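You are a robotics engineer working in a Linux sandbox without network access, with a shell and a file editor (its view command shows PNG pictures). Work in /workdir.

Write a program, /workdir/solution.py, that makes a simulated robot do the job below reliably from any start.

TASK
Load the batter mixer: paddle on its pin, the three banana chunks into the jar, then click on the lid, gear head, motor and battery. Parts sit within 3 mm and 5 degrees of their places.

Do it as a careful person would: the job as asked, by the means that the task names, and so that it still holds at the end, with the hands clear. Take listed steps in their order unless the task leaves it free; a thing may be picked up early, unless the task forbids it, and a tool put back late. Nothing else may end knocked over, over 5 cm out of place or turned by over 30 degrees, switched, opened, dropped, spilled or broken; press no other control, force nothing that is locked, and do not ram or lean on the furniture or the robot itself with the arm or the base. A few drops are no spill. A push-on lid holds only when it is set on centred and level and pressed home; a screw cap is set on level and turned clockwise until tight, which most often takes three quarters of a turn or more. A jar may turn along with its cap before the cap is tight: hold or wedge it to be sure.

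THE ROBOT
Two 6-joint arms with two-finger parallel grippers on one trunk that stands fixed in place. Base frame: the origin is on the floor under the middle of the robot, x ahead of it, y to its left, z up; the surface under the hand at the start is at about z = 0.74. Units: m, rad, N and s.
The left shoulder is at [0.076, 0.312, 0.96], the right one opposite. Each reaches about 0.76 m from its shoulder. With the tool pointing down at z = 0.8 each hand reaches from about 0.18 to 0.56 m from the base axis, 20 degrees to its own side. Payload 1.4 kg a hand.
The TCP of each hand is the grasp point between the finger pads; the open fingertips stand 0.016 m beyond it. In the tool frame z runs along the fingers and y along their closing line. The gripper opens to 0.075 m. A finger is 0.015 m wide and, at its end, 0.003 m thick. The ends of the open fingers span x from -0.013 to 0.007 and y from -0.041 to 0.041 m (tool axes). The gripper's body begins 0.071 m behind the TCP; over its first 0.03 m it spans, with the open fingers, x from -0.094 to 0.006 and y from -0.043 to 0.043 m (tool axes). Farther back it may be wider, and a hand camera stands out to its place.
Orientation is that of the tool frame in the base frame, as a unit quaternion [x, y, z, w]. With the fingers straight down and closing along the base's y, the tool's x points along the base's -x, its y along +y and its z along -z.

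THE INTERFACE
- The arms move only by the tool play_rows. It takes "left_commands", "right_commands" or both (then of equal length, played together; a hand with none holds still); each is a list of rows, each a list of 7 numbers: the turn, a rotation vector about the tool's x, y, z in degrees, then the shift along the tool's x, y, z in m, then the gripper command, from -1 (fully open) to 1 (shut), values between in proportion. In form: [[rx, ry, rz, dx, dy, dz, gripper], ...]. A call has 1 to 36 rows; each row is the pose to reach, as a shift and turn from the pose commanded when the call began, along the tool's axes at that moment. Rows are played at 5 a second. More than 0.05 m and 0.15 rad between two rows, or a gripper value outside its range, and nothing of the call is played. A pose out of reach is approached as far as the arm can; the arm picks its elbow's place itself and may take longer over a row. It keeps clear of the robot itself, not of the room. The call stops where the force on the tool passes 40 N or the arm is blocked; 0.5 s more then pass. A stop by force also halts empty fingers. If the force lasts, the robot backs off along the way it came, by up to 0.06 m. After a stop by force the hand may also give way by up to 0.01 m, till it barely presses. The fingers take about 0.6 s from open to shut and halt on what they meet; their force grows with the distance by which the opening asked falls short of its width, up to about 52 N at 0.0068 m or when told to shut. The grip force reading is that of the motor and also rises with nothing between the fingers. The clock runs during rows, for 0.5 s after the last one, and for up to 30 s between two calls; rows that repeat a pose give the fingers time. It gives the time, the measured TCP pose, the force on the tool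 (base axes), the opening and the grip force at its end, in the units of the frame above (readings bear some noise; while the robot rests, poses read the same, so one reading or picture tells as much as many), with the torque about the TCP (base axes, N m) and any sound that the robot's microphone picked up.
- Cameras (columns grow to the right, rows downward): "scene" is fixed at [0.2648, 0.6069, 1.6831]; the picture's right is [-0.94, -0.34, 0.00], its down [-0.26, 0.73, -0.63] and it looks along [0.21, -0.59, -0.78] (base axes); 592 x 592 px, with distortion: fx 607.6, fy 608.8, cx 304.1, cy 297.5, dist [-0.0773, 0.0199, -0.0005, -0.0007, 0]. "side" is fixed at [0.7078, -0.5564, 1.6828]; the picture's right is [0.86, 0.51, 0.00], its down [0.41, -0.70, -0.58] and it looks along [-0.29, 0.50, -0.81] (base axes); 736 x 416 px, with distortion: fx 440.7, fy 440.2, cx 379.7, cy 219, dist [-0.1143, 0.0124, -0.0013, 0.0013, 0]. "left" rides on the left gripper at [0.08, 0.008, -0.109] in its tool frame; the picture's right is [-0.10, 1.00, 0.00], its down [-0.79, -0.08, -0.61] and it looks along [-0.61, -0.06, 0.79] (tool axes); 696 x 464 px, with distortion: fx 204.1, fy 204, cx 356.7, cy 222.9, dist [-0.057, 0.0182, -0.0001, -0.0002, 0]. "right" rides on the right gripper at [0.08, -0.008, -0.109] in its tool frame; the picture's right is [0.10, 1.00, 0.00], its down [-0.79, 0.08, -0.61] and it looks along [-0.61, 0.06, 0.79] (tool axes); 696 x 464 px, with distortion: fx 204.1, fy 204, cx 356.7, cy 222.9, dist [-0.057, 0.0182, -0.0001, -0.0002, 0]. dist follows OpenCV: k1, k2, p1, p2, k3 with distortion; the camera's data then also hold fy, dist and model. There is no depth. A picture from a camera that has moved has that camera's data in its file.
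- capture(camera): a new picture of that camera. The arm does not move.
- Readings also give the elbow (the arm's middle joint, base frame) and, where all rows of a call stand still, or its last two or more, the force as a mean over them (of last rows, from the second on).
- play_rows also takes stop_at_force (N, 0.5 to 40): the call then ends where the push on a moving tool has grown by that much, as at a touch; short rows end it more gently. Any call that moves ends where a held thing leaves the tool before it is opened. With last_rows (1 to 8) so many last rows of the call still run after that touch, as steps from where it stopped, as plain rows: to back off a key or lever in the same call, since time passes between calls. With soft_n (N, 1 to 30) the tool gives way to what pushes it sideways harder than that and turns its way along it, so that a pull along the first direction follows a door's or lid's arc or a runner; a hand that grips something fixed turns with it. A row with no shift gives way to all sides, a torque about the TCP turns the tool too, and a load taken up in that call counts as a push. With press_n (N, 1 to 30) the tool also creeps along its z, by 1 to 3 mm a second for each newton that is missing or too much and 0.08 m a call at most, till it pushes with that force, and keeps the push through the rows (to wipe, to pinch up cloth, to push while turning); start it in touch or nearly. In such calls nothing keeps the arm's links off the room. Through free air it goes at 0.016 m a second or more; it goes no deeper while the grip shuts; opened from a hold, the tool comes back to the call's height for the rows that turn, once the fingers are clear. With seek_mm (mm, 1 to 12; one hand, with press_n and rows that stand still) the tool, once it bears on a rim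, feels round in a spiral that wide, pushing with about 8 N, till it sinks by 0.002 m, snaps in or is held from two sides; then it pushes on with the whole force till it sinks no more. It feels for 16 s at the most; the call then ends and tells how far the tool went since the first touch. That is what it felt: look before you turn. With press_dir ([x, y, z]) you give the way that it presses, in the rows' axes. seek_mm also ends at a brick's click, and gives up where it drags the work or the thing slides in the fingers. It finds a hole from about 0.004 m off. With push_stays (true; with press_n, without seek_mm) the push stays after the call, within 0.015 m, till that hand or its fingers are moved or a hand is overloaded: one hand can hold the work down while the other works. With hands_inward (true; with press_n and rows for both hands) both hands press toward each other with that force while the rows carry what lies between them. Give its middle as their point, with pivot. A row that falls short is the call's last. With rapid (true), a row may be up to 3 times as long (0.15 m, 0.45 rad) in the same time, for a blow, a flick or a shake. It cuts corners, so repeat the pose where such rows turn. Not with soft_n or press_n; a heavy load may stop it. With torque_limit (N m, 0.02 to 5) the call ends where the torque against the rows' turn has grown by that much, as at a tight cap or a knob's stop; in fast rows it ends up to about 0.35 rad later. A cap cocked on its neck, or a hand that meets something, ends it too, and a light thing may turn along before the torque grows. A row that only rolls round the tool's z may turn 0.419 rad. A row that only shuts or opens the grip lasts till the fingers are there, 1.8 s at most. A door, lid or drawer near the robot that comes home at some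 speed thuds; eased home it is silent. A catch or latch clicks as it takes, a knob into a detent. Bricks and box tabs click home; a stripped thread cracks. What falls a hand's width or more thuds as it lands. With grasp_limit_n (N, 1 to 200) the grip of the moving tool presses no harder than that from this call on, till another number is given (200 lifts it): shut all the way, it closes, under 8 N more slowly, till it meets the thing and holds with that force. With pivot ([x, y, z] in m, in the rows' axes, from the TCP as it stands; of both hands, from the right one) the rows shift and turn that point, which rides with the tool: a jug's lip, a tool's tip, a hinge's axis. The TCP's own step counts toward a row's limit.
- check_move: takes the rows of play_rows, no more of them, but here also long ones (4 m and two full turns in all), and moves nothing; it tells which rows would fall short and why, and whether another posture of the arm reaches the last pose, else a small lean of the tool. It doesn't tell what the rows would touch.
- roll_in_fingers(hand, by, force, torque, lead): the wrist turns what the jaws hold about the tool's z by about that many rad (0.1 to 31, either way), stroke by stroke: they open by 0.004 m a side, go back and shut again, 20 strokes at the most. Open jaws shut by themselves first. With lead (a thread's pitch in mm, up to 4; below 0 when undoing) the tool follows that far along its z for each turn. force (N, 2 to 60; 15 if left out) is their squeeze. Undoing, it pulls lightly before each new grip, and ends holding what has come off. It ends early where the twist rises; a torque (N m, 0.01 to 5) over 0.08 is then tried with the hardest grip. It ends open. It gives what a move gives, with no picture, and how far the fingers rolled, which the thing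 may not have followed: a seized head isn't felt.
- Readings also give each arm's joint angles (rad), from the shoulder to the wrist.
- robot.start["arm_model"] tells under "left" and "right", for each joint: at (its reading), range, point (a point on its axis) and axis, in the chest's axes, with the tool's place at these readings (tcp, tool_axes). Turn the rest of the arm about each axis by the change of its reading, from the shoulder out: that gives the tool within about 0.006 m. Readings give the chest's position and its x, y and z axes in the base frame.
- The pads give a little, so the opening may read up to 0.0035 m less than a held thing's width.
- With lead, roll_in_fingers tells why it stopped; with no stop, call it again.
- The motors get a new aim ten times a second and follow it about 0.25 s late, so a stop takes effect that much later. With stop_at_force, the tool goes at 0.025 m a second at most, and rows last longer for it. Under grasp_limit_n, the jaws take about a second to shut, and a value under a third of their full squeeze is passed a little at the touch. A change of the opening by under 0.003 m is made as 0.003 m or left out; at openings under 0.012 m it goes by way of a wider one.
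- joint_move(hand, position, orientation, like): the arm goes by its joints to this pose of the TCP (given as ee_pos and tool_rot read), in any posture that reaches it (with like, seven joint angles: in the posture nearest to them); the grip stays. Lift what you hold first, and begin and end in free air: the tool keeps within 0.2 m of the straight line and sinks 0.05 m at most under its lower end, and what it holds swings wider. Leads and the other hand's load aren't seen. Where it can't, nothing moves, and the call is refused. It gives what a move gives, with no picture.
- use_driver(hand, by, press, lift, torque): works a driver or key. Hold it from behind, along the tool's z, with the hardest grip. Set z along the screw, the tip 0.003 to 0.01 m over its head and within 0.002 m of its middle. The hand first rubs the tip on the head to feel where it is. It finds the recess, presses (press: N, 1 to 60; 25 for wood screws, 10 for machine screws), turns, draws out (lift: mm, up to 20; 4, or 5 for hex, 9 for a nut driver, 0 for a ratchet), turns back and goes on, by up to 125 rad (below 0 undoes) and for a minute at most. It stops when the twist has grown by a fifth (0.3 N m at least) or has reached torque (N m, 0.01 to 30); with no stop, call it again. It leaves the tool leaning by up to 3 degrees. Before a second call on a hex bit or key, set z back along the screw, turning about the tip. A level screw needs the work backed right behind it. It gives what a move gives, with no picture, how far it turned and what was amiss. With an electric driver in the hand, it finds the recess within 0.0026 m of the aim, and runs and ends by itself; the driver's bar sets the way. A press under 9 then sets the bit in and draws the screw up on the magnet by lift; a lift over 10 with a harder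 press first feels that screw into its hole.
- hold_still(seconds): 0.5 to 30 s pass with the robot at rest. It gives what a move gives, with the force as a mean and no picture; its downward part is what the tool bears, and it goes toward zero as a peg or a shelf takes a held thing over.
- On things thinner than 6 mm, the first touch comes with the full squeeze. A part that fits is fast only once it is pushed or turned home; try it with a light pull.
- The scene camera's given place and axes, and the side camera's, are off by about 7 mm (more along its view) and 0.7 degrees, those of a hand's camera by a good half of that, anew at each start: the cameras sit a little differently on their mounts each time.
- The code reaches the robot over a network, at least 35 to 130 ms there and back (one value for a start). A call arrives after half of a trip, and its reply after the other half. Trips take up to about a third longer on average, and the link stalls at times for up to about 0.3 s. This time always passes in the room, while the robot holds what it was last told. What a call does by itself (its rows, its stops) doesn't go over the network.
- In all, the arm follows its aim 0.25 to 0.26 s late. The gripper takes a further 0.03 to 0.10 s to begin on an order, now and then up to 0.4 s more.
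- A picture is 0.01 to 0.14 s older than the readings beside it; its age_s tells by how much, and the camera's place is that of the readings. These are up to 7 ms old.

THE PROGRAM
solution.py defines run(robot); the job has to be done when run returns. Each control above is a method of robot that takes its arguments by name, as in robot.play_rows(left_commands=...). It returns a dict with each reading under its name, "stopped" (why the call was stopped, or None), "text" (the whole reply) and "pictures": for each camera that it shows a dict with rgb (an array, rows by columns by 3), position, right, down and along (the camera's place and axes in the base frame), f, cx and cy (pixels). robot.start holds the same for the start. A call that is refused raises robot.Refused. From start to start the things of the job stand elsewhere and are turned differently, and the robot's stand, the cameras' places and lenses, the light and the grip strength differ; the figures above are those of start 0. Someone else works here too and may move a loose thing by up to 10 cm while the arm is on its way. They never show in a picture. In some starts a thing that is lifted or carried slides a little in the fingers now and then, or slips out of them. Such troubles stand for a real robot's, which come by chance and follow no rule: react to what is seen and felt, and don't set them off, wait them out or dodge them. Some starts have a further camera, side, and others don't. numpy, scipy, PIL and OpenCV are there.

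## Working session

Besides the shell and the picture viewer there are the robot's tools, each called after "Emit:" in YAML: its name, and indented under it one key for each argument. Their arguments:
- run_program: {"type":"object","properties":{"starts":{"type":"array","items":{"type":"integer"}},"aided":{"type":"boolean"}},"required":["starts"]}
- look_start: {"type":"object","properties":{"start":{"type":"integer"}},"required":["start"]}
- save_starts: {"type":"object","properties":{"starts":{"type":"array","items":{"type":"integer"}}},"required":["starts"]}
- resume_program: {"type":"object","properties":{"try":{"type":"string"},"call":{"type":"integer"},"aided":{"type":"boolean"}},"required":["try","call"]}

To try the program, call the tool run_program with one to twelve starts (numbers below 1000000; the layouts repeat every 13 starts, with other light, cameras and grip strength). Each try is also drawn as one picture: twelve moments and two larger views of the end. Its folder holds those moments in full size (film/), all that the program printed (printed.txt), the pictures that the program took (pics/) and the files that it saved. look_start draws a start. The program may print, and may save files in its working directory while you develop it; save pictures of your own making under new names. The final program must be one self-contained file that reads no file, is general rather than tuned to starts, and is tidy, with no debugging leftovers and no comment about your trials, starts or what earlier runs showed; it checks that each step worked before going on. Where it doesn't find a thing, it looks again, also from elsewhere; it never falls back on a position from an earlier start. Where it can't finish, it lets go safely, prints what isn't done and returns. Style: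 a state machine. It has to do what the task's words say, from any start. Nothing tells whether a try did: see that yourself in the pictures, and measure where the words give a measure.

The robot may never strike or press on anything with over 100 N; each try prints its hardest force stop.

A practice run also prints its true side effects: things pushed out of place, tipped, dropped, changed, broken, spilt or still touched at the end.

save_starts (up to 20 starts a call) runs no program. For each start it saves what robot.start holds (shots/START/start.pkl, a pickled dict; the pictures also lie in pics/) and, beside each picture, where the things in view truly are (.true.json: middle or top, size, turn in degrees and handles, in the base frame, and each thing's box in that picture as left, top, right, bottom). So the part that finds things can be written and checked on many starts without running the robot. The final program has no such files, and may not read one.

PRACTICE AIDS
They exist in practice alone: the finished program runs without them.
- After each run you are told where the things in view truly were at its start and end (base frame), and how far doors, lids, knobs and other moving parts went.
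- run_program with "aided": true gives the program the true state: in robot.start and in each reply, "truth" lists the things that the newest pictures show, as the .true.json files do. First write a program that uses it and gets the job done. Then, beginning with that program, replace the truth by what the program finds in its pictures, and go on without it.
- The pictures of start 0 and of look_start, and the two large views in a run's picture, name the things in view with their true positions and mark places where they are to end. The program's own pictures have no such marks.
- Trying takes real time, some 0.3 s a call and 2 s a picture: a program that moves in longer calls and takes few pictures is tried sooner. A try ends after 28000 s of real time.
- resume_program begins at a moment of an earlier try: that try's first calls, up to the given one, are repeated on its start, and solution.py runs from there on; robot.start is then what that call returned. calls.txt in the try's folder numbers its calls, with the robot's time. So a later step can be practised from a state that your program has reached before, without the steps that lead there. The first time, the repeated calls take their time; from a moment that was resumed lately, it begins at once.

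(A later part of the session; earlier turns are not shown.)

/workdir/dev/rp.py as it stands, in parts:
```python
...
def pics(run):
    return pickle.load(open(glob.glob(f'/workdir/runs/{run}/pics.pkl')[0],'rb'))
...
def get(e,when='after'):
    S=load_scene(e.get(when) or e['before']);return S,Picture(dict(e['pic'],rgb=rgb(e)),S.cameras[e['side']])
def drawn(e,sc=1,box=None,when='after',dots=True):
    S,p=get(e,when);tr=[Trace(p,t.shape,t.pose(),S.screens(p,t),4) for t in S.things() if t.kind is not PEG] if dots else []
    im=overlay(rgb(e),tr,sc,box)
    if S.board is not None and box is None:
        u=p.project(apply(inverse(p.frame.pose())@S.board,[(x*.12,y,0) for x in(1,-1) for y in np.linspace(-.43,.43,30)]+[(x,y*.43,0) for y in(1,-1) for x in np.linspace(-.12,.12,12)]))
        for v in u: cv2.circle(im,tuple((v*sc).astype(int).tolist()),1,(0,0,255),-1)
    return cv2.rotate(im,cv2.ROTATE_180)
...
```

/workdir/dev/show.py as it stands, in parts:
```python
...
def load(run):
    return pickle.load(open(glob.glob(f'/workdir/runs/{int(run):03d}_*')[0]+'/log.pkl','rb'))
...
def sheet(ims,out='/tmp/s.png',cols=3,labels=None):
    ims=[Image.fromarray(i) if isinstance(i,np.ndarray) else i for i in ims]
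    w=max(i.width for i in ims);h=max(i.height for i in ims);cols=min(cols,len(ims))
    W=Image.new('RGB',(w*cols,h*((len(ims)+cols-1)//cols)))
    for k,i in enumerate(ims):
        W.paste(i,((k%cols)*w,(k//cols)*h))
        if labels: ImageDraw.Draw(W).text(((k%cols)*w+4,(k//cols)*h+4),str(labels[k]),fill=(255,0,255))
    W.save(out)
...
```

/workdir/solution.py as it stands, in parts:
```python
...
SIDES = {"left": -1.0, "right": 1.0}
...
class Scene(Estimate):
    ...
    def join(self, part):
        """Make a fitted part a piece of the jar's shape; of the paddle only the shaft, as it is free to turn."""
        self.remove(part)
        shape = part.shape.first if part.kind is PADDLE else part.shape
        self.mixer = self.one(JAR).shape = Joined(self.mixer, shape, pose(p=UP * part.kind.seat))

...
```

View /tmp/s.png

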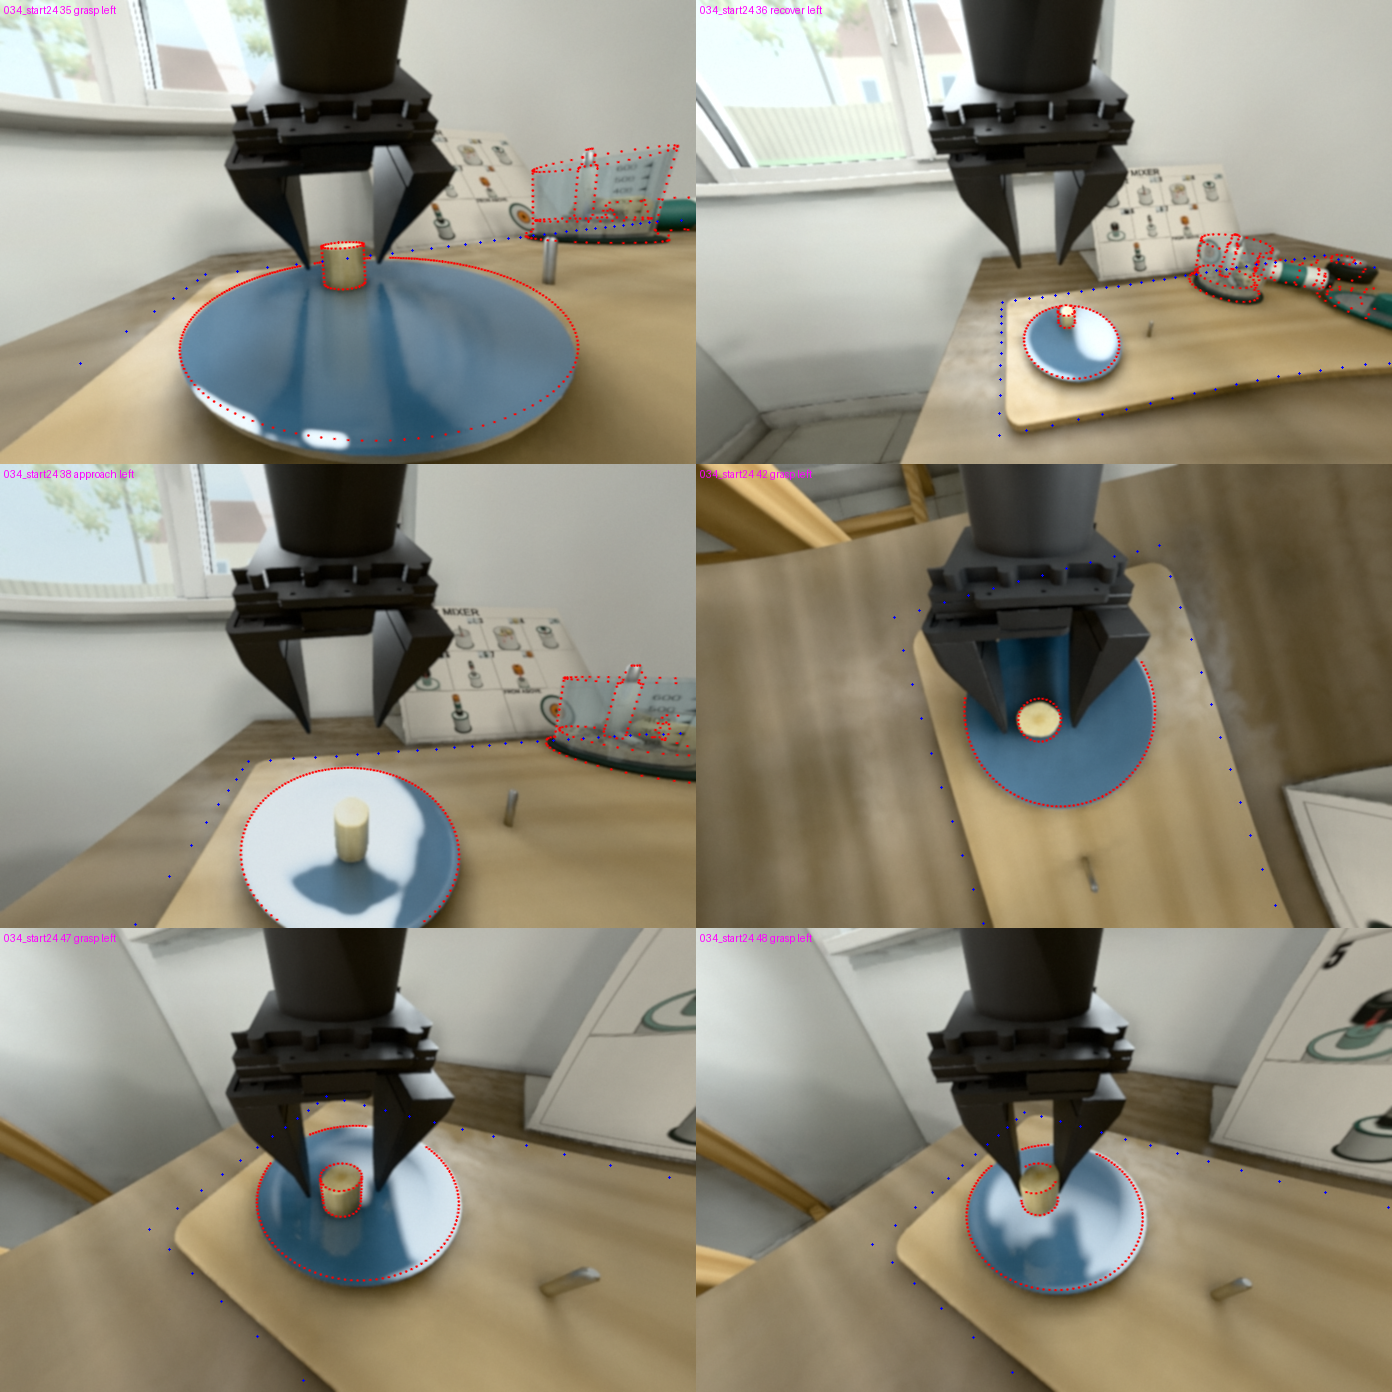

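```bash
cd /workdir/dev; grep -l grasp_limit ../runs/*/solution.py | sed 's/.*runs.//' | cut -d/ -f1 | tr '\n' ' '; cat > c2.py <<'E'
from rp import *
for f in sorted(glob.glob('/workdir/runs/03[0-4]_*/calls.pkl')):
    C=pickle.load(open(f,'rb'));seq=[];out=[]
    for c in C:
        k=c['k'];h=k.get('hand') or [s for s in SIDES if s+'_commands' in k][0];r=c['r']
        if h+'_commands' not in k: continue
        g=k[h+'_commands'][-1][6];ask=(1-g)/2*75
        if 20<ask<33.5 and c['state'] in('grasp',) and len(k[h+'_commands'])==1:
            seq.append('%.1f>%.1f:%.1f'%(ask,r[h+'_grip_width']*1000,r[h+'_grip_force']) if ask<28.5 else '(%.1f>%.1f)'%(ask,r[h+'_grip_width']*1000))
        elif seq: out.append(' '.join(seq)+' =%.1f'%r[h+'_grip_force']);seq=[]
    print(f.split('/')[3],' | '.join(out))
E
OMP_NUM_THREADS=1 python3 c2.py
```

```text
011_start0 011_start14 011_start28 011_start42 012_start0 013_start1 014_start1 015_start1 016_start1 018_start1 030_start2 (32.0>31.9) 27.3>27.3:1.0 (30.9>31.2) 26.6>26.6:2.3 26.6>26.6:2.3 =2.8 | (32.0>31.7) 27.1>27.5:3.4 =3.7 | (32.0>32.3) 27.7>27.7:1.7 (31.3>31.9) 26.3>26.4:7.4 =7.5
030_start3 (32.0>31.7) 27.1>27.4:3.8 =3.7 | (32.0>32.3) 27.7>27.5:1.3 (31.3>31.4) 26.8>26.9:2.3 26.8>26.9:2.6 =2.6 | (32.0>31.9) 27.3>27.4:3.0 27.3>27.4:2.6 =2.8
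030_start4 (32.0>32.0) 27.4>27.4:2.4 27.4>27.4:2.4 =2.6 | (32.0>32.5) 26.9>26.4:7.5 26.9>26.4:8.1 =7.5 | (32.0>32.3) 27.7>27.5:2.1 =1.8
030_start5 (32.0>31.9) 27.3>27.4:2.4 =2.7 | (32.0>32.5) 26.9>27.2:3.5 =3.8 | (32.0>32.2) 27.6>27.4:1.8 (31.2>31.4) 26.8>26.9:3.0 =3.0
030_start6 (32.0>32.0) 27.4>26.5:5.9 27.4>26.5:5.6 =5.5 | (32.0>31.6) 27.0>27.3:2.8 27.0>27.3:2.5 =2.4 | (32.0>32.4) 27.8>26.5:5.8 =4.6
030_start7 (32.0>31.6) 27.0>27.3:3.6 =4.3 | (32.0>32.5) 26.9>26.4:7.2 26.9>26.4:7.6 =7.2 | (32.0>32.2) 27.6>27.3:0.9 (31.2>31.3) 26.7>26.7:2.3 =2.0
033_start0 (32.0>31.9) 27.3>27.3:1.3 (30.9>31.3) 26.7>26.7:2.4 26.7>26.7:3.0 =3.4 | (32.0>31.9) 27.3>27.3:3.5 27.3>27.3:3.1 =3.2 | (32.0>32.5) 26.9>26.1:6.3 =6.5
033_start10 (32.0>31.9) 27.3>25.9:5.3 =5.2 | (32.0>31.9) 27.3>27.3:2.3 27.3>27.3:1.6 (30.9>31.3) 26.7>26.7:2.9 26.7>26.7:3.2 =3.0 | (32.0>31.9) 27.3>27.3:2.0 (30.9>31.3) 26.7>27.0:3.2 26.7>27.0:3.5 =3.5
033_start11 (32.0>31.9) 27.3>27.4:3.0 27.3>27.4:3.2 =2.1 | (32.0>32.0) 27.4>27.2:1.5 (31.0>31.2) 26.6>26.7:2.9 26.6>26.7:3.0 =2.7 | (32.0>31.7) 27.1>27.2:2.7 27.1>27.2:3.2 =3.4
033_start12 (32.0>31.7) 27.1>27.3:3.7 =3.5 | (32.0>32.5) 26.9>26.3:6.3 =6.3 | (32.0>32.0) 27.4>27.6:2.1 =2.2
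033_start4 (32.0>32.0) 27.4>27.4:2.6 27.4>27.4:2.7 =2.8 | (32.0>32.5) 26.9>27.0:3.4 26.9>27.0:3.7 =3.4 | (32.0>32.0) 27.4>27.4:2.7 27.4>27.4:2.7 =2.4
033_start5 (32.0>31.9) 27.3>27.4:3.1 27.3>27.4:2.5 =2.4 | (32.0>32.5) 26.9>26.6:6.3 26.9>26.6:6.3 =7.1 | (32.0>32.5) 26.9>26.9:1.9 (30.5>30.8) 26.2>26.3:3.1 =3.4
033_start8 (32.0>31.6) 27.0>27.3:3.7 =3.3 | (32.0>32.1) 27.5>28.1:0.0 (31.1>31.1) 26.5>26.5:2.3 26.5>26.5:3.3 =2.8 | (32.0>32.4) 27.8>27.8:2.4 27.8>27.8:2.9 =2.6
033_start9 (32.0>32.1) 27.5>26.5:6.0 =6.2 | (32.0>32.5) 26.9>27.2:4.0 =3.5 | (32.0>32.1) 27.5>27.4:2.3 =1.7
034_start15 (32.0>32.0) 27.4>27.2:1.6 (31.0>31.4) 26.8>26.9:2.9 26.8>26.9:2.9 =2.3 | (32.0>31.7) 27.1>27.5:3.4 =3.2 | (32.0>32.6) 27.0>26.6:5.8 27.0>26.6:6.2 =6.2
034_start16 (32.0>31.9) 27.3>26.5:5.5 =6.1 | (32.0>32.5) 26.9>26.8:1.5 (30.5>30.8) 26.2>26.3:3.0 26.2>26.3:3.4 =3.4 | (32.0>32.2) 27.6>27.6:0.5 (31.2>31.5) 26.9>26.8:1.4 (30.5>30.8) 26.2>26.3:2.8 26.2>26.3:3.0 =3.5
034_start19 (32.0>31.6) 27.0>27.3:2.8 =2.8 | (32.0>32.2) 27.6>27.6:2.5 =2.3 | (32.0>31.6) 27.0>27.3:2.7 =2.1
034_start20 (32.0>31.9) 27.3>26.4:6.2 =5.8 | (32.0>32.2) 27.6>27.3:0.3 (31.2>31.3) 26.7>26.7:1.6 (30.3>30.7) 26.1>26.4:2.9 =2.9 | (32.0>32.2) 27.6>27.6:1.5 (31.2>31.6) 27.0>26.4:6.7 27.0>26.4:6.2 =5.7
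034_start21 
034_start22 (32.0>31.9) 27.3>27.3:2.4 27.3>27.3:2.2 =2.0 | (32.0>32.3) 27.7>27.7:2.9 27.7>27.7:2.5 =2.6 | (32.0>31.7) 27.1>27.3:3.3 =2.8
034_start23 (32.0>32.0) 27.4>27.4:1.7 (31.0>31.4) 26.8>26.9:2.8 26.8>26.9:3.2 =3.1 | (32.0>31.8) 27.2>27.4:2.7 27.2>27.4:2.5 =2.4 | (32.0>32.3) 27.7>27.5:1.6 (31.3>31.7) 27.1>27.2:3.2 27.1>27.2:2.8 =2.7
034_start24 (32.0>31.9) 27.3>27.2:1.9 (30.9>31.1) 26.5>26.9:3.3 =3.3 | (32.0>31.9) 27.3>27.4:2.5 27.3>27.4:1.2 (30.9>31.4) 25.8>26.3:5.6 =5.9 | (32.0>32.5) 26.9>26.6:0.0 =0.0 | (32.0>31.6) 27.0>26.6:0.8 (30.6>30.5) 25.9>25.8:1.6 (29.5>30.0) 24.4>24.1:7.7 24.4>24.1:7.2 =8.3
034_start25 (32.0>31.8) 27.2>27.2:2.0 (30.8>31.2) 26.6>26.8:3.9 =3.6 | (32.0>31.8) 27.2>27.2:2.7 =2.3 | (32.0>32.2) 27.6>27.7:3.0 27.6>27.7:2.7 =2.9
034_start26 (32.0>31.8) 27.2>27.4:2.2 =1.5 | (32.0>32.2) 27.6>27.8:1.2 (31.2>31.4) 26.8>27.0:2.5 =2.7 | (32.0>32.2) 27.6>27.4:2.6 =1.7
034_start32 (32.0>31.8) 27.2>27.5:3.1 =2.9 | (32.0>32.5) 26.9>26.5:6.5 =6.2 | (32.0>32.5) 26.9>26.2:5.9 =6.5
034_start40 (32.0>31.9) 27.3>27.2:1.0 (30.9>31.2) 26.6>26.6:2.4 26.6>26.6:2.5 =2.3 | (32.0>31.5) 27.9>27.9:1.9 (31.5>31.9) 27.3>27.4:3.5 27.3>27.4:3.2 =3.3 | (32.0>32.5) 26.9>26.0:6.7 =6.3
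```

```bash
cd /workdir/runs; for r in 011_start0 012_start0 013_start1 014_start1 015_start1 016_start1 018_start1 017* 019* 020*; do echo "--- $r"; ls $r | tr '\n' ' '; echo; grep -n "grasp_limit" $r/solution.py | cut -c1-200 | tail -4; done 2>/dev/null | head -80
```

```text
--- 011_start0
calls.txt film film.png log.txt pics pics.pkl printed.txt solution.py state6_choose.pkl 
1631:        arm.set_opening(0, grasp_limit_n=GENTLE_GRIP if kind is CHUNK else FIRM_GRIP)
--- 012_start0
calls.txt film film.png log.txt pics pics.pkl printed.txt solution.py state15_carry.pkl state48_insert.pkl state6_choose.pkl 
1629:        arm.set_opening(0, grasp_limit_n=GENTLE_GRIP if kind is CHUNK else FIRM_GRIP)
--- 013_start1
calls.pkl calls.txt film film.png log.txt pics pics.pkl printed.txt solution.py state110_insert.pkl state20_carry.pkl state6_choose.pkl 
1634:        arm.set_opening(0, grasp_limit_n=GENTLE_GRIP if kind is CHUNK else FIRM_GRIP)
--- 014_start1
calls.pkl calls.txt film film.png log.txt pics pics.pkl printed.txt solution.py state110_insert.pkl 
1634:        arm.set_opening(0, grasp_limit_n=GENTLE_GRIP if kind is CHUNK else FIRM_GRIP)
--- 015_start1
calls.pkl calls.txt film film.png log.txt pics pics.pkl printed.txt solution.py state110_insert.pkl state129_choose.pkl 
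1634:        arm.set_opening(0, grasp_limit_n=GENTLE_GRIP if kind is CHUNK else FIRM_GRIP)
--- 016_start1
calls.txt film film.png pics printed.txt solution.py 
6:    to(35,grasp_limit_n=3)
--- 018_start1
calls.txt film film.png pics printed.txt solution.py 
6:        to(60,grasp_limit_n=lim)
--- 017_start1
calls.txt film film.png pics printed.txt solution.py 
--- 019_start1
calls.txt film film.png pics printed.txt solution.py 
--- 020_start1
calls.pkl calls.txt film film.png log.txt pics pics.pkl printed.txt solution.py state129_choose.pkl 
```

```bash
cd /workdir/runs; for r in 016_start1 017_start1 018_start1 019_start1; do echo "--- $r"; cat $r/solution.py | head -24; cat $r/printed.txt | cut -c1-400 | head -50; done 2>/dev/null; grep -n "GENTLE_GRIP" 013_start1/solution.py | head -2
```

```text
--- 016_start1
def run(robot):
    def to(w,**k):
        r=robot.play_rows(left_commands=[[0,0,0,0,0,0,1-2*w/75]],**k)
        r2=robot.hold_still(seconds=0.5)
        print(w,k,r['time'],r['left_grip_width'],r['left_grip_force'],r2['left_grip_width'],r2['left_grip_force'])
    to(35,grasp_limit_n=3)
    for w in (30,29,28.5,28,27.5,27):
        to(w);to(34)
35 {'grasp_limit_n': 3} 150.6 0.036 0.0 0.036 0.1
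30 {} 152.8 0.029 0.1 0.029 0.1
34 {} 154.9 0.0341 0.0 0.0341 0.0
29 {} 156.8 0.03 0.1 0.03 0.0
34 {} 159.2 0.0341 0.1 0.0341 0.1
28.5 {} 161.4 0.0271 1.3 0.0271 1.4
34 {} 163.5 0.0343 0.1 0.0343 0.1
28 {} 165.6 0.0274 0.8 0.0274 0.8
34 {} 167.5 0.0343 0.1 0.0343 0.0
27.5 {} 169.6 0.0276 0.6 0.0276 1.3
34 {} 171.7 0.0336 0.1 0.0336 0.1
27 {} 173.8 0.0269 2.1 0.0269 2.6
34 {} 176.0 0.0338 0.0 0.0338 0.2
--- 017_start1
def run(robot):
    def to(w,**k):
        r=robot.play_rows(left_commands=[[0,0,0,0,0,0,1-2*w/75]],**k)
        if w<29.9: r2=robot.hold_still(seconds=0.5);print(round(w,1),r['left_grip_width'],r['left_grip_force'],r2['left_grip_width'],r2['left_grip_force'],end=' | ')
        else: print('(',r['left_grip_width'],')',end='')
    for w in (28.5,28,27.5,27,26.6,26.2,25.8,25.4,25,24.6,24.2,23.8):
        to(max(w+3.5,30));to(w)
( 0.0319 )28.5 0.029 0.1 0.029 0.0 | ( 0.0319 )28 0.0281 0.2 0.0281 0.1 | ( 0.031 )27.5 0.0259 5.3 0.0259 5.0 | ( 0.031 )27 0.0271 1.6 0.0271 1.7 | ( 0.0302 )26.6 0.0266 2.4 0.0266 3.4 | ( 0.0295 )26.2 0.0257 7.2 0.0257 6.8 | ( 0.0295 )25.8 0.0262 4.3 0.0262 4.4 | ( 0.0302 )25.4 0.0259 4.8 0.0259 4.9 | ( 0.03 )25 0.0252 13.8 0.0245 0.1 | ( 0.0295 )24.6 0.0245 0.0 0.0245 0.0 | ( 0.0295 )24.2 0.0245
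--- 018_start1
def run(robot):
    def to(w,n=1,**k):
        r=robot.play_rows(right_commands=[[0,0,0,0,0,0,1-2*w/75]]*n,**k)
        return round(r['right_grip_width']*1000,1)
    for lim in (200,3):
        to(60,grasp_limit_n=lim)
        print('limit',lim)
        for d in (3,3.3,3.6,4,4.5,5,5.5,6,6.5,7,8,9,10,12,15,20):
            out=[]
            for rep in range(3 if lim==200 else 1):
                to(60);a=to(27+d);b=to(27);out.append((round(a-27-d,1),round(b-27,1)))
            print(d,out,end='; ')
limit 200
3 [(0.0, -0.1), (0.0, -0.1), (0.0, -0.1)]; 3.3 [(-0.3, -0.1), (-0.3, -0.1), (-0.3, -0.1)]; 3.6 [(0.4, -0.1), (0.4, -0.1), (0.4, -0.1)]; 4 [(0.0, -0.1), (0.0, -0.1), (0.0, -0.1)]; 4.5 [(0.4, -0.1), (0.4, -0.1), (0.4, -0.1)]; 5 [(-0.1, -0.1), (-0.1, -0.1), (-0.1, -0.1)]; 5.5 [(-0.6, -0.1), (-0.6, -0.1), (-0.6, -0.1)]; 6 [(0.1, -0.1), (0.1, -0.1), (0.1, -0.1)]; 6.5 [(0.6, -0.1), (0.6, -0.1), (0.6, -0
3 [(-1.0, 1.1)]; 3.3 [(-0.3, -1.1)]; 3.6 [(-0.6, -1.1)]; 4 [(-2.0, -1.1)]; 4.5 [(0.4, -2.0)]; 5 [(-0.1, -2.0)]; 5.5 [(-0.6, -2.0)]; 6 [(-1.1, -2.0)]; 6.5 [(-1.6, -2.0)]; 7 [(-2.1, -0.8)]; 8 [(-1.9, -0.1)]; 9 [(0.0, -0.1)]; 10 [(-2.0, 0.6)]; 12 [(-1.3, 0.6)]; 15 [(-1.2, 0.6)]; 20 [(-0.2, 0.6)]; 
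--- 019_start1
def run(robot):
    def to(w,n=1,**k):
        r=robot.play_rows(left_commands=[[0,0,0,0,0,0,1-2*w/75]]*n,**k)
        return round(r['left_grip_width']*1000,1),r['left_grip_force']
    w,g=to(36)
    for want in (27.5,27,26.5,26.5,26,26,26.5,26,27,26.3,26.3,26.3,26.3,26.3,26.3):
        n=round(w-want);asked=w-n+0.35
        a=to(asked);b=to(asked,3)
        print('from',w,'aim',round(w-n,1),a,b)
        w,g=to(b[0]+5)
from 36.0 aim 28.0 (28.1, 0.2) (28.1, 0.3)
from 33.1 aim 27.1 (27.1, 1.2) (27.1, 1.0)
from 32.2 aim 26.2 (26.6, 2.7) (26.6, 1.9)
from 31.7 aim 26.7 (26.9, 2.0) (26.9, 1.6)
from 31.9 aim 25.9 (26.4, 3.2) (26.4, 2.7)
from 31.4 aim 26.4 (26.9, 2.2) (26.9, 1.9)
from 31.7 aim 26.7 (27.1, 1.9) (27.1, 2.0)
from 32.2 aim 26.2 (26.6, 2.9) (26.6, 3.0)
from 31.7 aim 26.7 (26.9, 1.9) (26.9, 2.3)
from 31.9 aim 25.9 (26.4, 3.1) (26.4, 3.2)
from 31.4 aim 26.4 (26.9, 1.8) (26.9, 2.3)
from 31.7 aim 26.7 (27.1, 1.7) (27.1, 1.3)
from 32.2 aim 26.2 (26.6, 3.3) (26.6, 2.9)
from 31.7 aim 26.7 (26.9, 1.9) (26.9, 2.6)
from 31.9 aim 25.9 (26.4, 3.2) (26.4, 3.1)
1405:GENTLE_GRIP, FIRM_GRIP = 3, 200
1634:        arm.set_opening(0, grasp_limit_n=GENTLE_GRIP if kind is CHUNK else FIRM_GRIP)
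```

```bash
cd /workdir; cut -c1-170 runs/034_start21/log.txt | grep -v "settle\|pick " | head -150; cat dev/f1.py
```

```text
== survey paddle #0 t=0 real=0
  pic0 #5 left 
  pic1 #6 right 
     find jar 0.73 e[ 2.1 -8.   0.4] tl0/0
     jar ok 0.69 e[-2.  -2.6  0.5] tl0/0 
     jar ok 0.74 e[-2.1 -2.8  0.5] tl0/0 
     find saucer 0.53 e[11.4 -4.  -0.4] tl0/0
     saucer FAIL 0.32 e[ 9.7 -3.7 -0.5] tl1/0 
     board [0.522, -0.1] -1.6 [([0.52, -0.1, 0.762], -90.0)]
     find lid 0.85 e[-7.7 -0.2 -0.4] tl0/0
     find motor None
     find battery 0.95 e[-4.5 -5.2 -1.6] tl0/0
     find gear head 0.82 e[-10.7  -0.1  -1.1] tl22/24
     find paddle 0.76 e[ 4.8 -3.2 -0.2] tl0/0
     find banana chunk 0.81 e[ 8.2 -1.4  0.2] tl2/0
     banana chunk FAIL 0.45 e[ 8.2 -1.5  0.2] tl2/0 
     find banana chunk 0.82 e[ 6.9 -2.2  0.1] tl1/0
     banana chunk FAIL 0.47 e[ 6.8 -2.2  0.1] tl1/0 
     find banana chunk 0.82 e[ 9.8 -3.4 -0.7] tl1/0
  pic2 #7 left 
     find motor None
  pic3 #8 right 
     jar ok 0.67 e[ 0.6 -4.9  0.5] tl1/0 
     find motor 0.50 e[122.4 -89.8 -13.3] tl91/90
== choose paddle #8 t=7 real=42
== approach paddle #8 t=7 real=42
  pic4 #11 right 
     banana chunk FAIL 0.47 e[  3.9 -14.7   0.2] tl0/0 
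     find banana chunk 0.50 e[  6.9 -13.2  -1.5] tl1/0
     find paddle 0.60 e[ -2.1 -19.8  -0.5] tl0/0
== grasp paddle #11 t=24 real=55
  pic5 #14 right 
     paddle FAIL 0.36 e[ -2.1 -19.8  -0.5] tl0/0 
  !!  the paddle is not between the fingers
== recover paddle #14 t=29 real=61
  pic6 #18 right 
  pic7 #19 left 
     jar ok 0.72 e[ -9.9 -15.4   0.4] tl1/0 
     paddle ok 0.50 e[ -2.4 -18.7  -0.4] tl0/0 
     paddle ok 0.80 e[ -0.2 -15.8  -1.1] tl0/0 
== choose paddle #19 t=38 real=73
== approach paddle #19 t=38 real=73
  pic8 #22 right 
     banana chunk FAIL 0.47 e[  6.6 -16.2  -0.9] tl0/0 
     banana chunk FAIL 0.46 e[  4.6 -14.8  -0.3] tl1/0 
     find banana chunk None
     find banana chunk None
     find paddle 0.60 e[ -1.8 -18.4  -0.8] tl0/0
== grasp paddle #22 t=44 real=84
  pic9 #24 right 
     paddle FAIL 0.43 e[ -1.8 -18.4  -0.8] tl0/0 
  !!  the paddle is not between the fingers
== recover paddle #24 t=48 real=89
  pic10 #27 right 
  pic11 #28 left 
     jar ok 0.73 e[ -8.7 -15.4   0.6] tl1/0 
     paddle ok 0.51 e[ -1.7 -17.6  -0.7] tl0/0 
     paddle ok 0.72 e[ -0.6 -16.1  -0.9] tl0/0 
== choose paddle #28 t=55 real=99
== approach paddle #28 t=55 real=99
  pic12 #31 right 
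     find paddle None
     find paddle None
  !!  the paddle is not where it was
== recover paddle #31 t=61 real=108
  pic13 #34 right 
  pic14 #35 left 
     jar ok 0.72 e[ -7.8 -15.5   0.7] tl0/0 
     find paddle 0.62 e[ 172.8 -118.2   -0.5] tl22/0
     paddle FAIL 0.12 e[ 171.5 -119.1    0.2] tl22/0 
== choose paddle #35 t=68 real=121
== approach paddle #35 t=68 real=121
  pic15 #38 right 
     motor FAIL 0.28 e[126.8 -86.5 -13.3] tl91/90 
     find motor None
     find motor 0.49 e[  97.9 -103.3  -13.3] tl94/90
     find paddle None
     find paddle None
  !!  the paddle is not where it was
== recover paddle #38 t=79 real=137
  pic16 #41 right 
  pic17 #42 left 
     jar ok 0.75 e[ -6.7 -15.1   0.6] tl0/0 
     find paddle None
  pic18 #43 left 
     find paddle None
  pic19 #44 right 
     jar ok 0.61 e[ -6.9 -14.8   0.6] tl0/0 
     gear head FAIL 0.43 e[-20.2 -12.8  -2. ] tl23/24 
     find paddle None
  pic20 #46 left 
     jar ok 0.67 e[ -7.1 -14.6   0.6] tl0/0 
     banana chunk FAIL 0.31 e[  8.  -12.1  -0.3] tl1/0 
     banana chunk FAIL 0.38 e[  7.1 -14.2  -0.6] tl0/0 
     find paddle 0.57 e[ 180.2 -177.7  -41.7] tl88/0
== choose paddle #46 t=102 real=175
== approach paddle #46 t=102 real=175
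  pic21 #50 right 
     jar ok 0.70 e[ -7.4 -13.4   0.6] tl0/0 
     lid FAIL 0.41 e[-15.7 -12.2  -1.3] tl0/0 
     motor FAIL 0.25 e[  97.1 -101.6  -13. ] tl94/90 
     find motor 0.47 e[ 127.9 -143.7  -13.1] tl92/90
     find paddle None
     find paddle None
  !!  the paddle is not where it was
== recover paddle #50 t=114 real=192
  pic22 #53 right 
  pic23 #54 left 
     jar ok 0.72 e[ -8.4 -12.9   0.5] tl1/0 
     find paddle None
  pic24 #55 left 
     find paddle 0.53 e[ 14.6 -26.6  -0.4] tl0/0
== choose paddle #55 t=124 real=217
== approach paddle #55 t=124 real=217
  pic25 #58 right 
     find paddle None
     find paddle None
  !!  the paddle is not where it was
== recover paddle #58 t=137 real=229
  pic26 #61 right 
  pic27 #62 left 
     jar ok 0.72 e[ -7.6 -13.2   0.5] tl1/0 
     find paddle None
  pic28 #63 left 
     find paddle 0.54 e[ 12.7 -24.4  -0.3] tl0/0
== choose paddle #63 t=145 real=252
== approach paddle #63 t=145 real=252
  pic29 #66 right 
     find paddle None
     find paddle None
  !!  the paddle is not where it was
== recover paddle #66 t=159 real=265
  pic30 #69 right 
  pic31 #70 left 
     jar ok 0.72 e[ -7.1 -13.8   0.5] tl1/0 
     find paddle None
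  pic32 #71 left 
     find paddle None
  pic33 #72 right 
     jar ok 0.60 e[ -7.2 -13.8   0.5] tl0/0 
     gear head FAIL 0.35 e[-19.5 -11.8  -2.1] tl23/24 
     find paddle 0.51 e[ 153.4 -125.4  -41. ] tl89/0
     paddle FAIL 0.49 e[ 153.4 -125.4  -41. ] tl89/0 
== choose paddle #72 t=167 real=297
== approach paddle #72 t=167 real=297
  pic34 #75 right 
     jar ok 0.53 e[ -7.1 -13.7   0.5] tl0/0 
     saucer FAIL 0.38 e[  4.9 -14.   -0.1] tl1/0 
     banana chunk FAIL 0.44 e[  7.1 -11.4  -0.2] tl1/0 
     banana chunk FAIL 0.10 e[  4.6 -12.1   0.2] tl0/0 
from rp import *
run,i=sys.argv[1].split(':');e=pics(run)[int(i)];S,p=get(e,'before');kind=KINDS[sys.argv[2]]
t=S.one(kind);eye=p.frame.pose()[:3,3]
for th in S.things():
    if th is not t and th.parent is None and th.kind is not PEG and np.linalg.norm(th.middle()-eye)<SIGHT: print(th.kind.name,S.refit(p,th))
ims=[];lab=[]
f=Estimate.fit
def fit(self,picture,frame,shape,screens=(),enough=.5):
    T=frame.pose();sv=self.save();r=f(self,picture,frame,shape,screens,.301);tr=Trace(picture,shape,frame.pose(),screens)
    print('from',T[:3,2],T[:3,3]*1000,'->',frame.pose()[:3,2],frame.middle()*1000,r,len(tr.pixels))
    if len(ims)<6:
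        c=tr.pixels.mean(axis=0) if len(tr.pixels) else (300,200);ims.append(overlay(rgb(e),[tr],4,(c[0]-55,c[1]-55,c[0]+55,c[1]+55)));lab.append(str(r))
    if not r or r<enough: self.restore(sv)
    return r
Estimate.fit=fit
r=S.find_again([p],t);print(r.pose()[:3,2]);sheet(ims,labels=lab)
```

```bash
cd /workdir; cat src/p2_shapes.py | sed -n 150,300p
```

```text
                rows.append(np.hstack([points, np.tile([*unit(b - a), *inward], (count, 1))]))
        rows = np.vstack(rows)
        return Outline(rows[:, :3], rows[:, 3:6], rows[:, 6:], np.full(len(rows), self.paint))


class Block:
    """A convex solid, from its corners in mm."""

    def __init__(self, corners, grain=10):
        corners = np.array(corners, float) * MM
        hull = ConvexHull(corners)
        self.planes = np.unique(hull.equations.round(7), axis=0)
        sides = {tuple(sorted(pair)) for face in hull.simplices for pair in itertools.combinations(face, 2)}
        points = np.vstack([np.linspace(corners[a], corners[b], 2 + int(np.linalg.norm(corners[a] - corners[b]) / MM / grain))
                            for a, b in sorted(sides)])
        spread = np.unique(np.round(points / (grain * MM)), axis=0, return_index=True)[1]
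        self.corners, self.middle = corners[hull.vertices], corners.mean(axis=0)
        self.points, self.span = np.vstack([self.corners, points[spread]]), np.linalg.norm(corners - self.middle, axis=1).max()

    def distance(self, points):
        return (points @ self.planes[:, :3].T + self.planes[:, 3]).max(axis=-1)

    def hides(self, points, eye, margin=1.5 * MM):
        start = points @ self.planes[:, :3].T + self.planes[:, 3] - margin
        rate = (eye - points) @ self.planes[:, :3].T
        crossing = -start / np.where(abs(rate) < 1e-9, 1e-9, rate)
        enter = np.where(rate <= -1e-9, crossing, 0).max(axis=1)
        leave = np.where(rate > -1e-9, crossing, 1).min(axis=1)
        return np.maximum(enter, 0) < np.minimum(leave, 1)


def box(xs, ys, zs):
    return list(itertools.product(xs, ys, zs))


OPENING = 0.075
FINGER_BACK = np.array([(-6.3, 0.45, 14.3), (-9.7, 0.35, 10), (-15, 0.4, 4.1), (-20, 0.6, -1.9), (-25, 0.9, -7.5),
                        (-30.3, 1.3, -13.2), (-35.7, 1.75, -18.5), (-40, 1.85, -25)]) * MM
FINGER_FRONT = np.array([(7, 2.4, 15), (7, 4.75, 5.5), (7, 5.9, -0.3), (7, 7.2, -8.3), (7, 8.05, -12.2),
                         (7, 10.15, -17.3), (7, 14, -26.6), (7, 17.45, -35), (7, 20.55, -42.1), (7, 23.25, -49)]) * MM
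FINGER_KNUCKLE = [(7, 0, -12), (7, 8, -12), (-29, 0, -12), (-29, 6, -12)]
FINGER = [box((-6, 7), (0, 2.4), (16,)) + FINGER_KNUCKLE,
          FINGER_KNUCKLE + box((7,), (0, 25), (-52, -70)) + box((-90,), (0, 10), (-56, -70))]
FINGERS = {sign: [Block(np.array(corners) * [1, sign, 1], grain) for corners, grain in zip(FINGER, (6, 14))]
           for sign in (1, -1)}
PALM = Block(box((-94, 6), (-45, 45), (-62, -101)), 20)
CUFF = Block(box((-82, -6), (-36, 36), (-101, -200)), 30)


def camera_mount(side):
    s = -SIDES[side]
    u, _, v = np.linalg.svd(np.array([[-0.0975 * s, 0.9952, 0], [-0.7865, -0.0771 * s, -0.6128],
                                      [-0.61, -0.0598 * s, 0.7902]]).T)
    return pose(u @ v, [0.08, 0.008 * s, -0.109])


CAMERA_CASE = {side: Block(np.vstack([apply(camera_mount(side), np.array(box((-15, 15), (-15, 15), (-26, 2))) * MM) / MM,
                                      box((0,), (-10, 10), (-125, -150))]), 20) for side in SIDES}


def gripper_blocks(width):
    """The gripper's solids at an opening, each with its place in the tool's frame."""
    fingers = [(block, pose(p=(0, sign * width / 2, 0))) for sign in FINGERS for block in FINGERS[sign]]
    return fingers + [(PALM, pose()), (CUFF, pose())]


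UPPER_LINK = Block(box((-42, 42), (-42, 42), (70, 300)), 60)
FORE_LINK = Block(box((-42, 42), (-38, 38), (-40, 280)), 60)
WRIST_LINK = Block(box((-40, 40), (-38, 38), (-30, 110)), 40)


def arm_blocks(side, q, width):
    """All of an arm's solids, each with its pose."""
    T, points, axes = chain(side, q)
    blocks = [(block, T @ place) for block, place in gripper_blocks(width)] + [(CAMERA_CASE[side], T)]
    for block, a, b in zip((WRIST_LINK, FORE_LINK, UPPER_LINK), points[3:0:-1], points[4:1:-1]):
        blocks.append((block, pose(np.column_stack([np.cross(axes[1], unit(b - a)), axes[1], unit(b - a)]), a)))
    return blocks


def finger_edges(width):
    """The edges of the fingers that the hand's own camera sees against the room."""
    lines = []
    for sign in (1, -1):
        for corners, inward in ((FINGER_BACK, 1), (FINGER_FRONT, -1)):
            lines.append(((corners + [0, width / 2, 0]) * [1, sign, 1], (0, inward * sign, 0)))
        tip = np.array([(7, 0.4, 15.6), (7, 2.2, 15.6)]) * MM
        lines.append(((tip + [0, width / 2, 0]) * [1, sign, 1], (0, 0, -1)))
    return Wire(lines, ANY)


class Kind:
    """A sort of thing: its shape, the patch of paint that gives it away, and how it is held and fitted.

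    patch: (paint, height, inner radius, outer radius); grip: (radius, heights for the pads, the best first);
    seat: the height of its foot over the jar's foot when home; travel: how far it slides in to get there.
    Lengths are in mm, the weight is in N; enough: the share of its edges that has to show for it to count as seen.
    """

    def __init__(self, name, shape, patch, grip=(0,), seat=0, travel=0, weight=0, enough=0.5):
        self.name, self.shape, self.weight, self.enough = name, shape, weight, enough
        self.paint, self.patch = patch[0], np.array(patch[1:]) * MM
        self.grip_radius, self.grip_heights = grip[0] * MM, np.array(grip[1:]) * MM
        self.opening = min(2 * self.grip_radius + 20 * MM, OPENING)
        self.seat, self.travel = seat * MM, travel * MM


JAR = Kind("jar", Turned(
    [(0, 0, ANY), (58.1, 0, DARK), (58.1, 4.2, DARK), (50.1, 7, ANY, "-"), (53.5, 101, ANY, "o"), (51, 101, ANY, "-"),
     (47.6, 24.7, ANY, "o"), (8, 24.7, ANY, "-"), (8, 26.4, ANY, "-"), (2.8, 26.4, ANY, "-"), (2.8, 65.5, ANY, "-"), (0, 66, ANY)],
    opaque=[(0, 0), (58, 0), (58, 4.2), (47.6, 7), (47.6, 24.7), (0, 24.7)],
    bulk=[(0, 0), (58, 0), (58, 5), (51, 7), (54, 101), (50.5, 101), (47.5, 25), (0, 25)]),
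    (DARK, 4, 48, 60), (23,), weight=3.0, enough=0.38)
JAR_FILLING = Turned([(0, 0, ANY), (54, 0, ANY), (54, 75, ANY), (0, 75, ANY)])
SAUCER = Kind("saucer", Turned(
    [(0, 0, ANY), (50, 0, BLUE, "-x"), (75, 11, BLUE, "-x"), (75, 11.8, BLUE, "o"), (50, 5, BLUE, "-"), (0, 5, BLUE)],
    opaque=[(0, 0), (50, 0), (50, 4), (0, 4)]), (BLUE, 9, 40, 72), enough=0.4)
PADDLE = Kind("paddle", Joined(
    Turned([(0, 0, ANY), (8, 0, WHITE), (8, 69.5, WHITE), (5, 69.5, ANY, "-"), (5, 88, ANY, "-"), (3, 91.5, ANY),
            (0, 91.5, ANY)]),
    Turned([(0, -40, WHITE), (2.5, -39.2, WHITE), (3.85, -36.5, WHITE, "-"), (3.85, 36.5, WHITE, "-"), (2.5, 39.2, WHITE),
            (0, 40, WHITE)]), pose(ry(np.pi / 2), UP * 4.1 * MM)),
    (WHITE, 38, 0, 9), (8, 60, 64), seat=26.4, travel=39, weight=0.15)
CHUNK = Kind("banana chunk", Turned(
    [(0, 0, BANANA), (14.4, 0, BANANA), (14.4, 26.4, BANANA, "+"), (0, 26.4, BANANA)]), (BANANA, 16, 0, 13),
    (14, 23, 14), weight=0.15)
LID = Kind("lid", Turned(
    [(0, 0, ANY), (49, 0, TEAL, "-x"), (49, 6.7, TEAL, "-"), (56.8, 6.7, TEAL), (56.8, 11, TEAL), (48, 10.3, ANY),
     (20, 10.1, TEAL), (20, 33.2, TEAL), (6.1, 33.2, ANY, "o"), (6.1, 20, ANY, "-"), (0, 20, ANY)]),
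    (TEAL, 10, 46, 58), (20, 30), seat=93, travel=17, weight=0.4)
GEAR = Kind("gear head", Turned(
    [(0, 14.2, ANY), (20.5, 14.2, ANY, "-"), (20.5, 0, DARK, "-"), (25.8, 0, DARK), (25.8, 25.2, DARK), (23.5, 31.5, DARK),
     (11.9, 31.5, ANY), (11.9, 40, ANY), (9.8, 43.5, ANY), (0, 43.5, ANY)]),
    (DARK, 18, 0, 23), (25.8, 21, 24), seat=112, travel=14.2, weight=0.6)
MOTOR = Kind("motor", Turned(
    [(0, 12, ANY), (12.5, 12, ANY, "-"), (12.5, 0, ANY, "+"), (23.4, 0, ANY), (23.4, 23.4, TEAL), (23.4, 55.5, ANY),
     (23.4, 76.8, ANY), (21.3, 77.9, ANY), (14.8, 77.9, DARK), (14.8, 85.8, DARK), (12.1, 87.5, DARK), (0, 87.5, DARK)]),
    (TEAL, 39.5, 0, 16), (23.4, 45, 55, 33, 22, 13), seat=143.6, travel=12, weight=1.5, enough=0.45)
BATTERY = Kind("battery", Turned(
    [(0, 10, ANY), (16, 10, ANY, "-"), (16, 0, ORANGE, "+"), (23.45, 0, ORANGE), (23.45, 31.3, ORANGE), (22.2, 34, ORANGE),
     (19.65, 36, ORANGE), (8.1, 36, ANY), (0, 36, ANY)]),
    (ORANGE, 20, 0, 20), (23.45, 21, 26), seat=221.6, travel=9.6, weight=0.8)

PEG = Kind("peg", Turned([(0, 0, ANY), (3, 0, ANY), (3, 30, ANY), (0, 30, ANY)]), (ANY, 0, 0, 0))

TABLE_TOP, BOARD_TOP = 0.740, 0.754
BOARD_SIZE = np.array([0.12, 0.43])
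BOARD = Block(box((-120, 120), (-430, 430), (-14, 0)), 200)
PLINTH = Block(box((-170, 188), (-450, 450), (600, 890)), 500)
```

```bash
cd /workdir/dev; cat > pm.py <<'E'
from rp import *
ims=[];lab=[]
for spec in sys.argv[1:]:
    run,idx,paint=spec.split(':');P=pics(run)
    for i in eval('['+idx+']'):
        S,p=get(P[i]);ims.append(drawn(P[i]));lab.append(f'{run} {i}')
        m=(np.clip(p.paints[...,eval(paint)],0,1.5)/1.5*255).astype(np.uint8);ims.append(cv2.rotate(np.dstack([m]*3),cv2.ROTATE_180));lab.append(paint)
sheet(ims,cols=2,labels=lab)
E
OMP_NUM_THREADS=1 python3 pm.py 034_start21:5,12:WHITE 034_start24:38:BANANA
```

```text
(no output)
```

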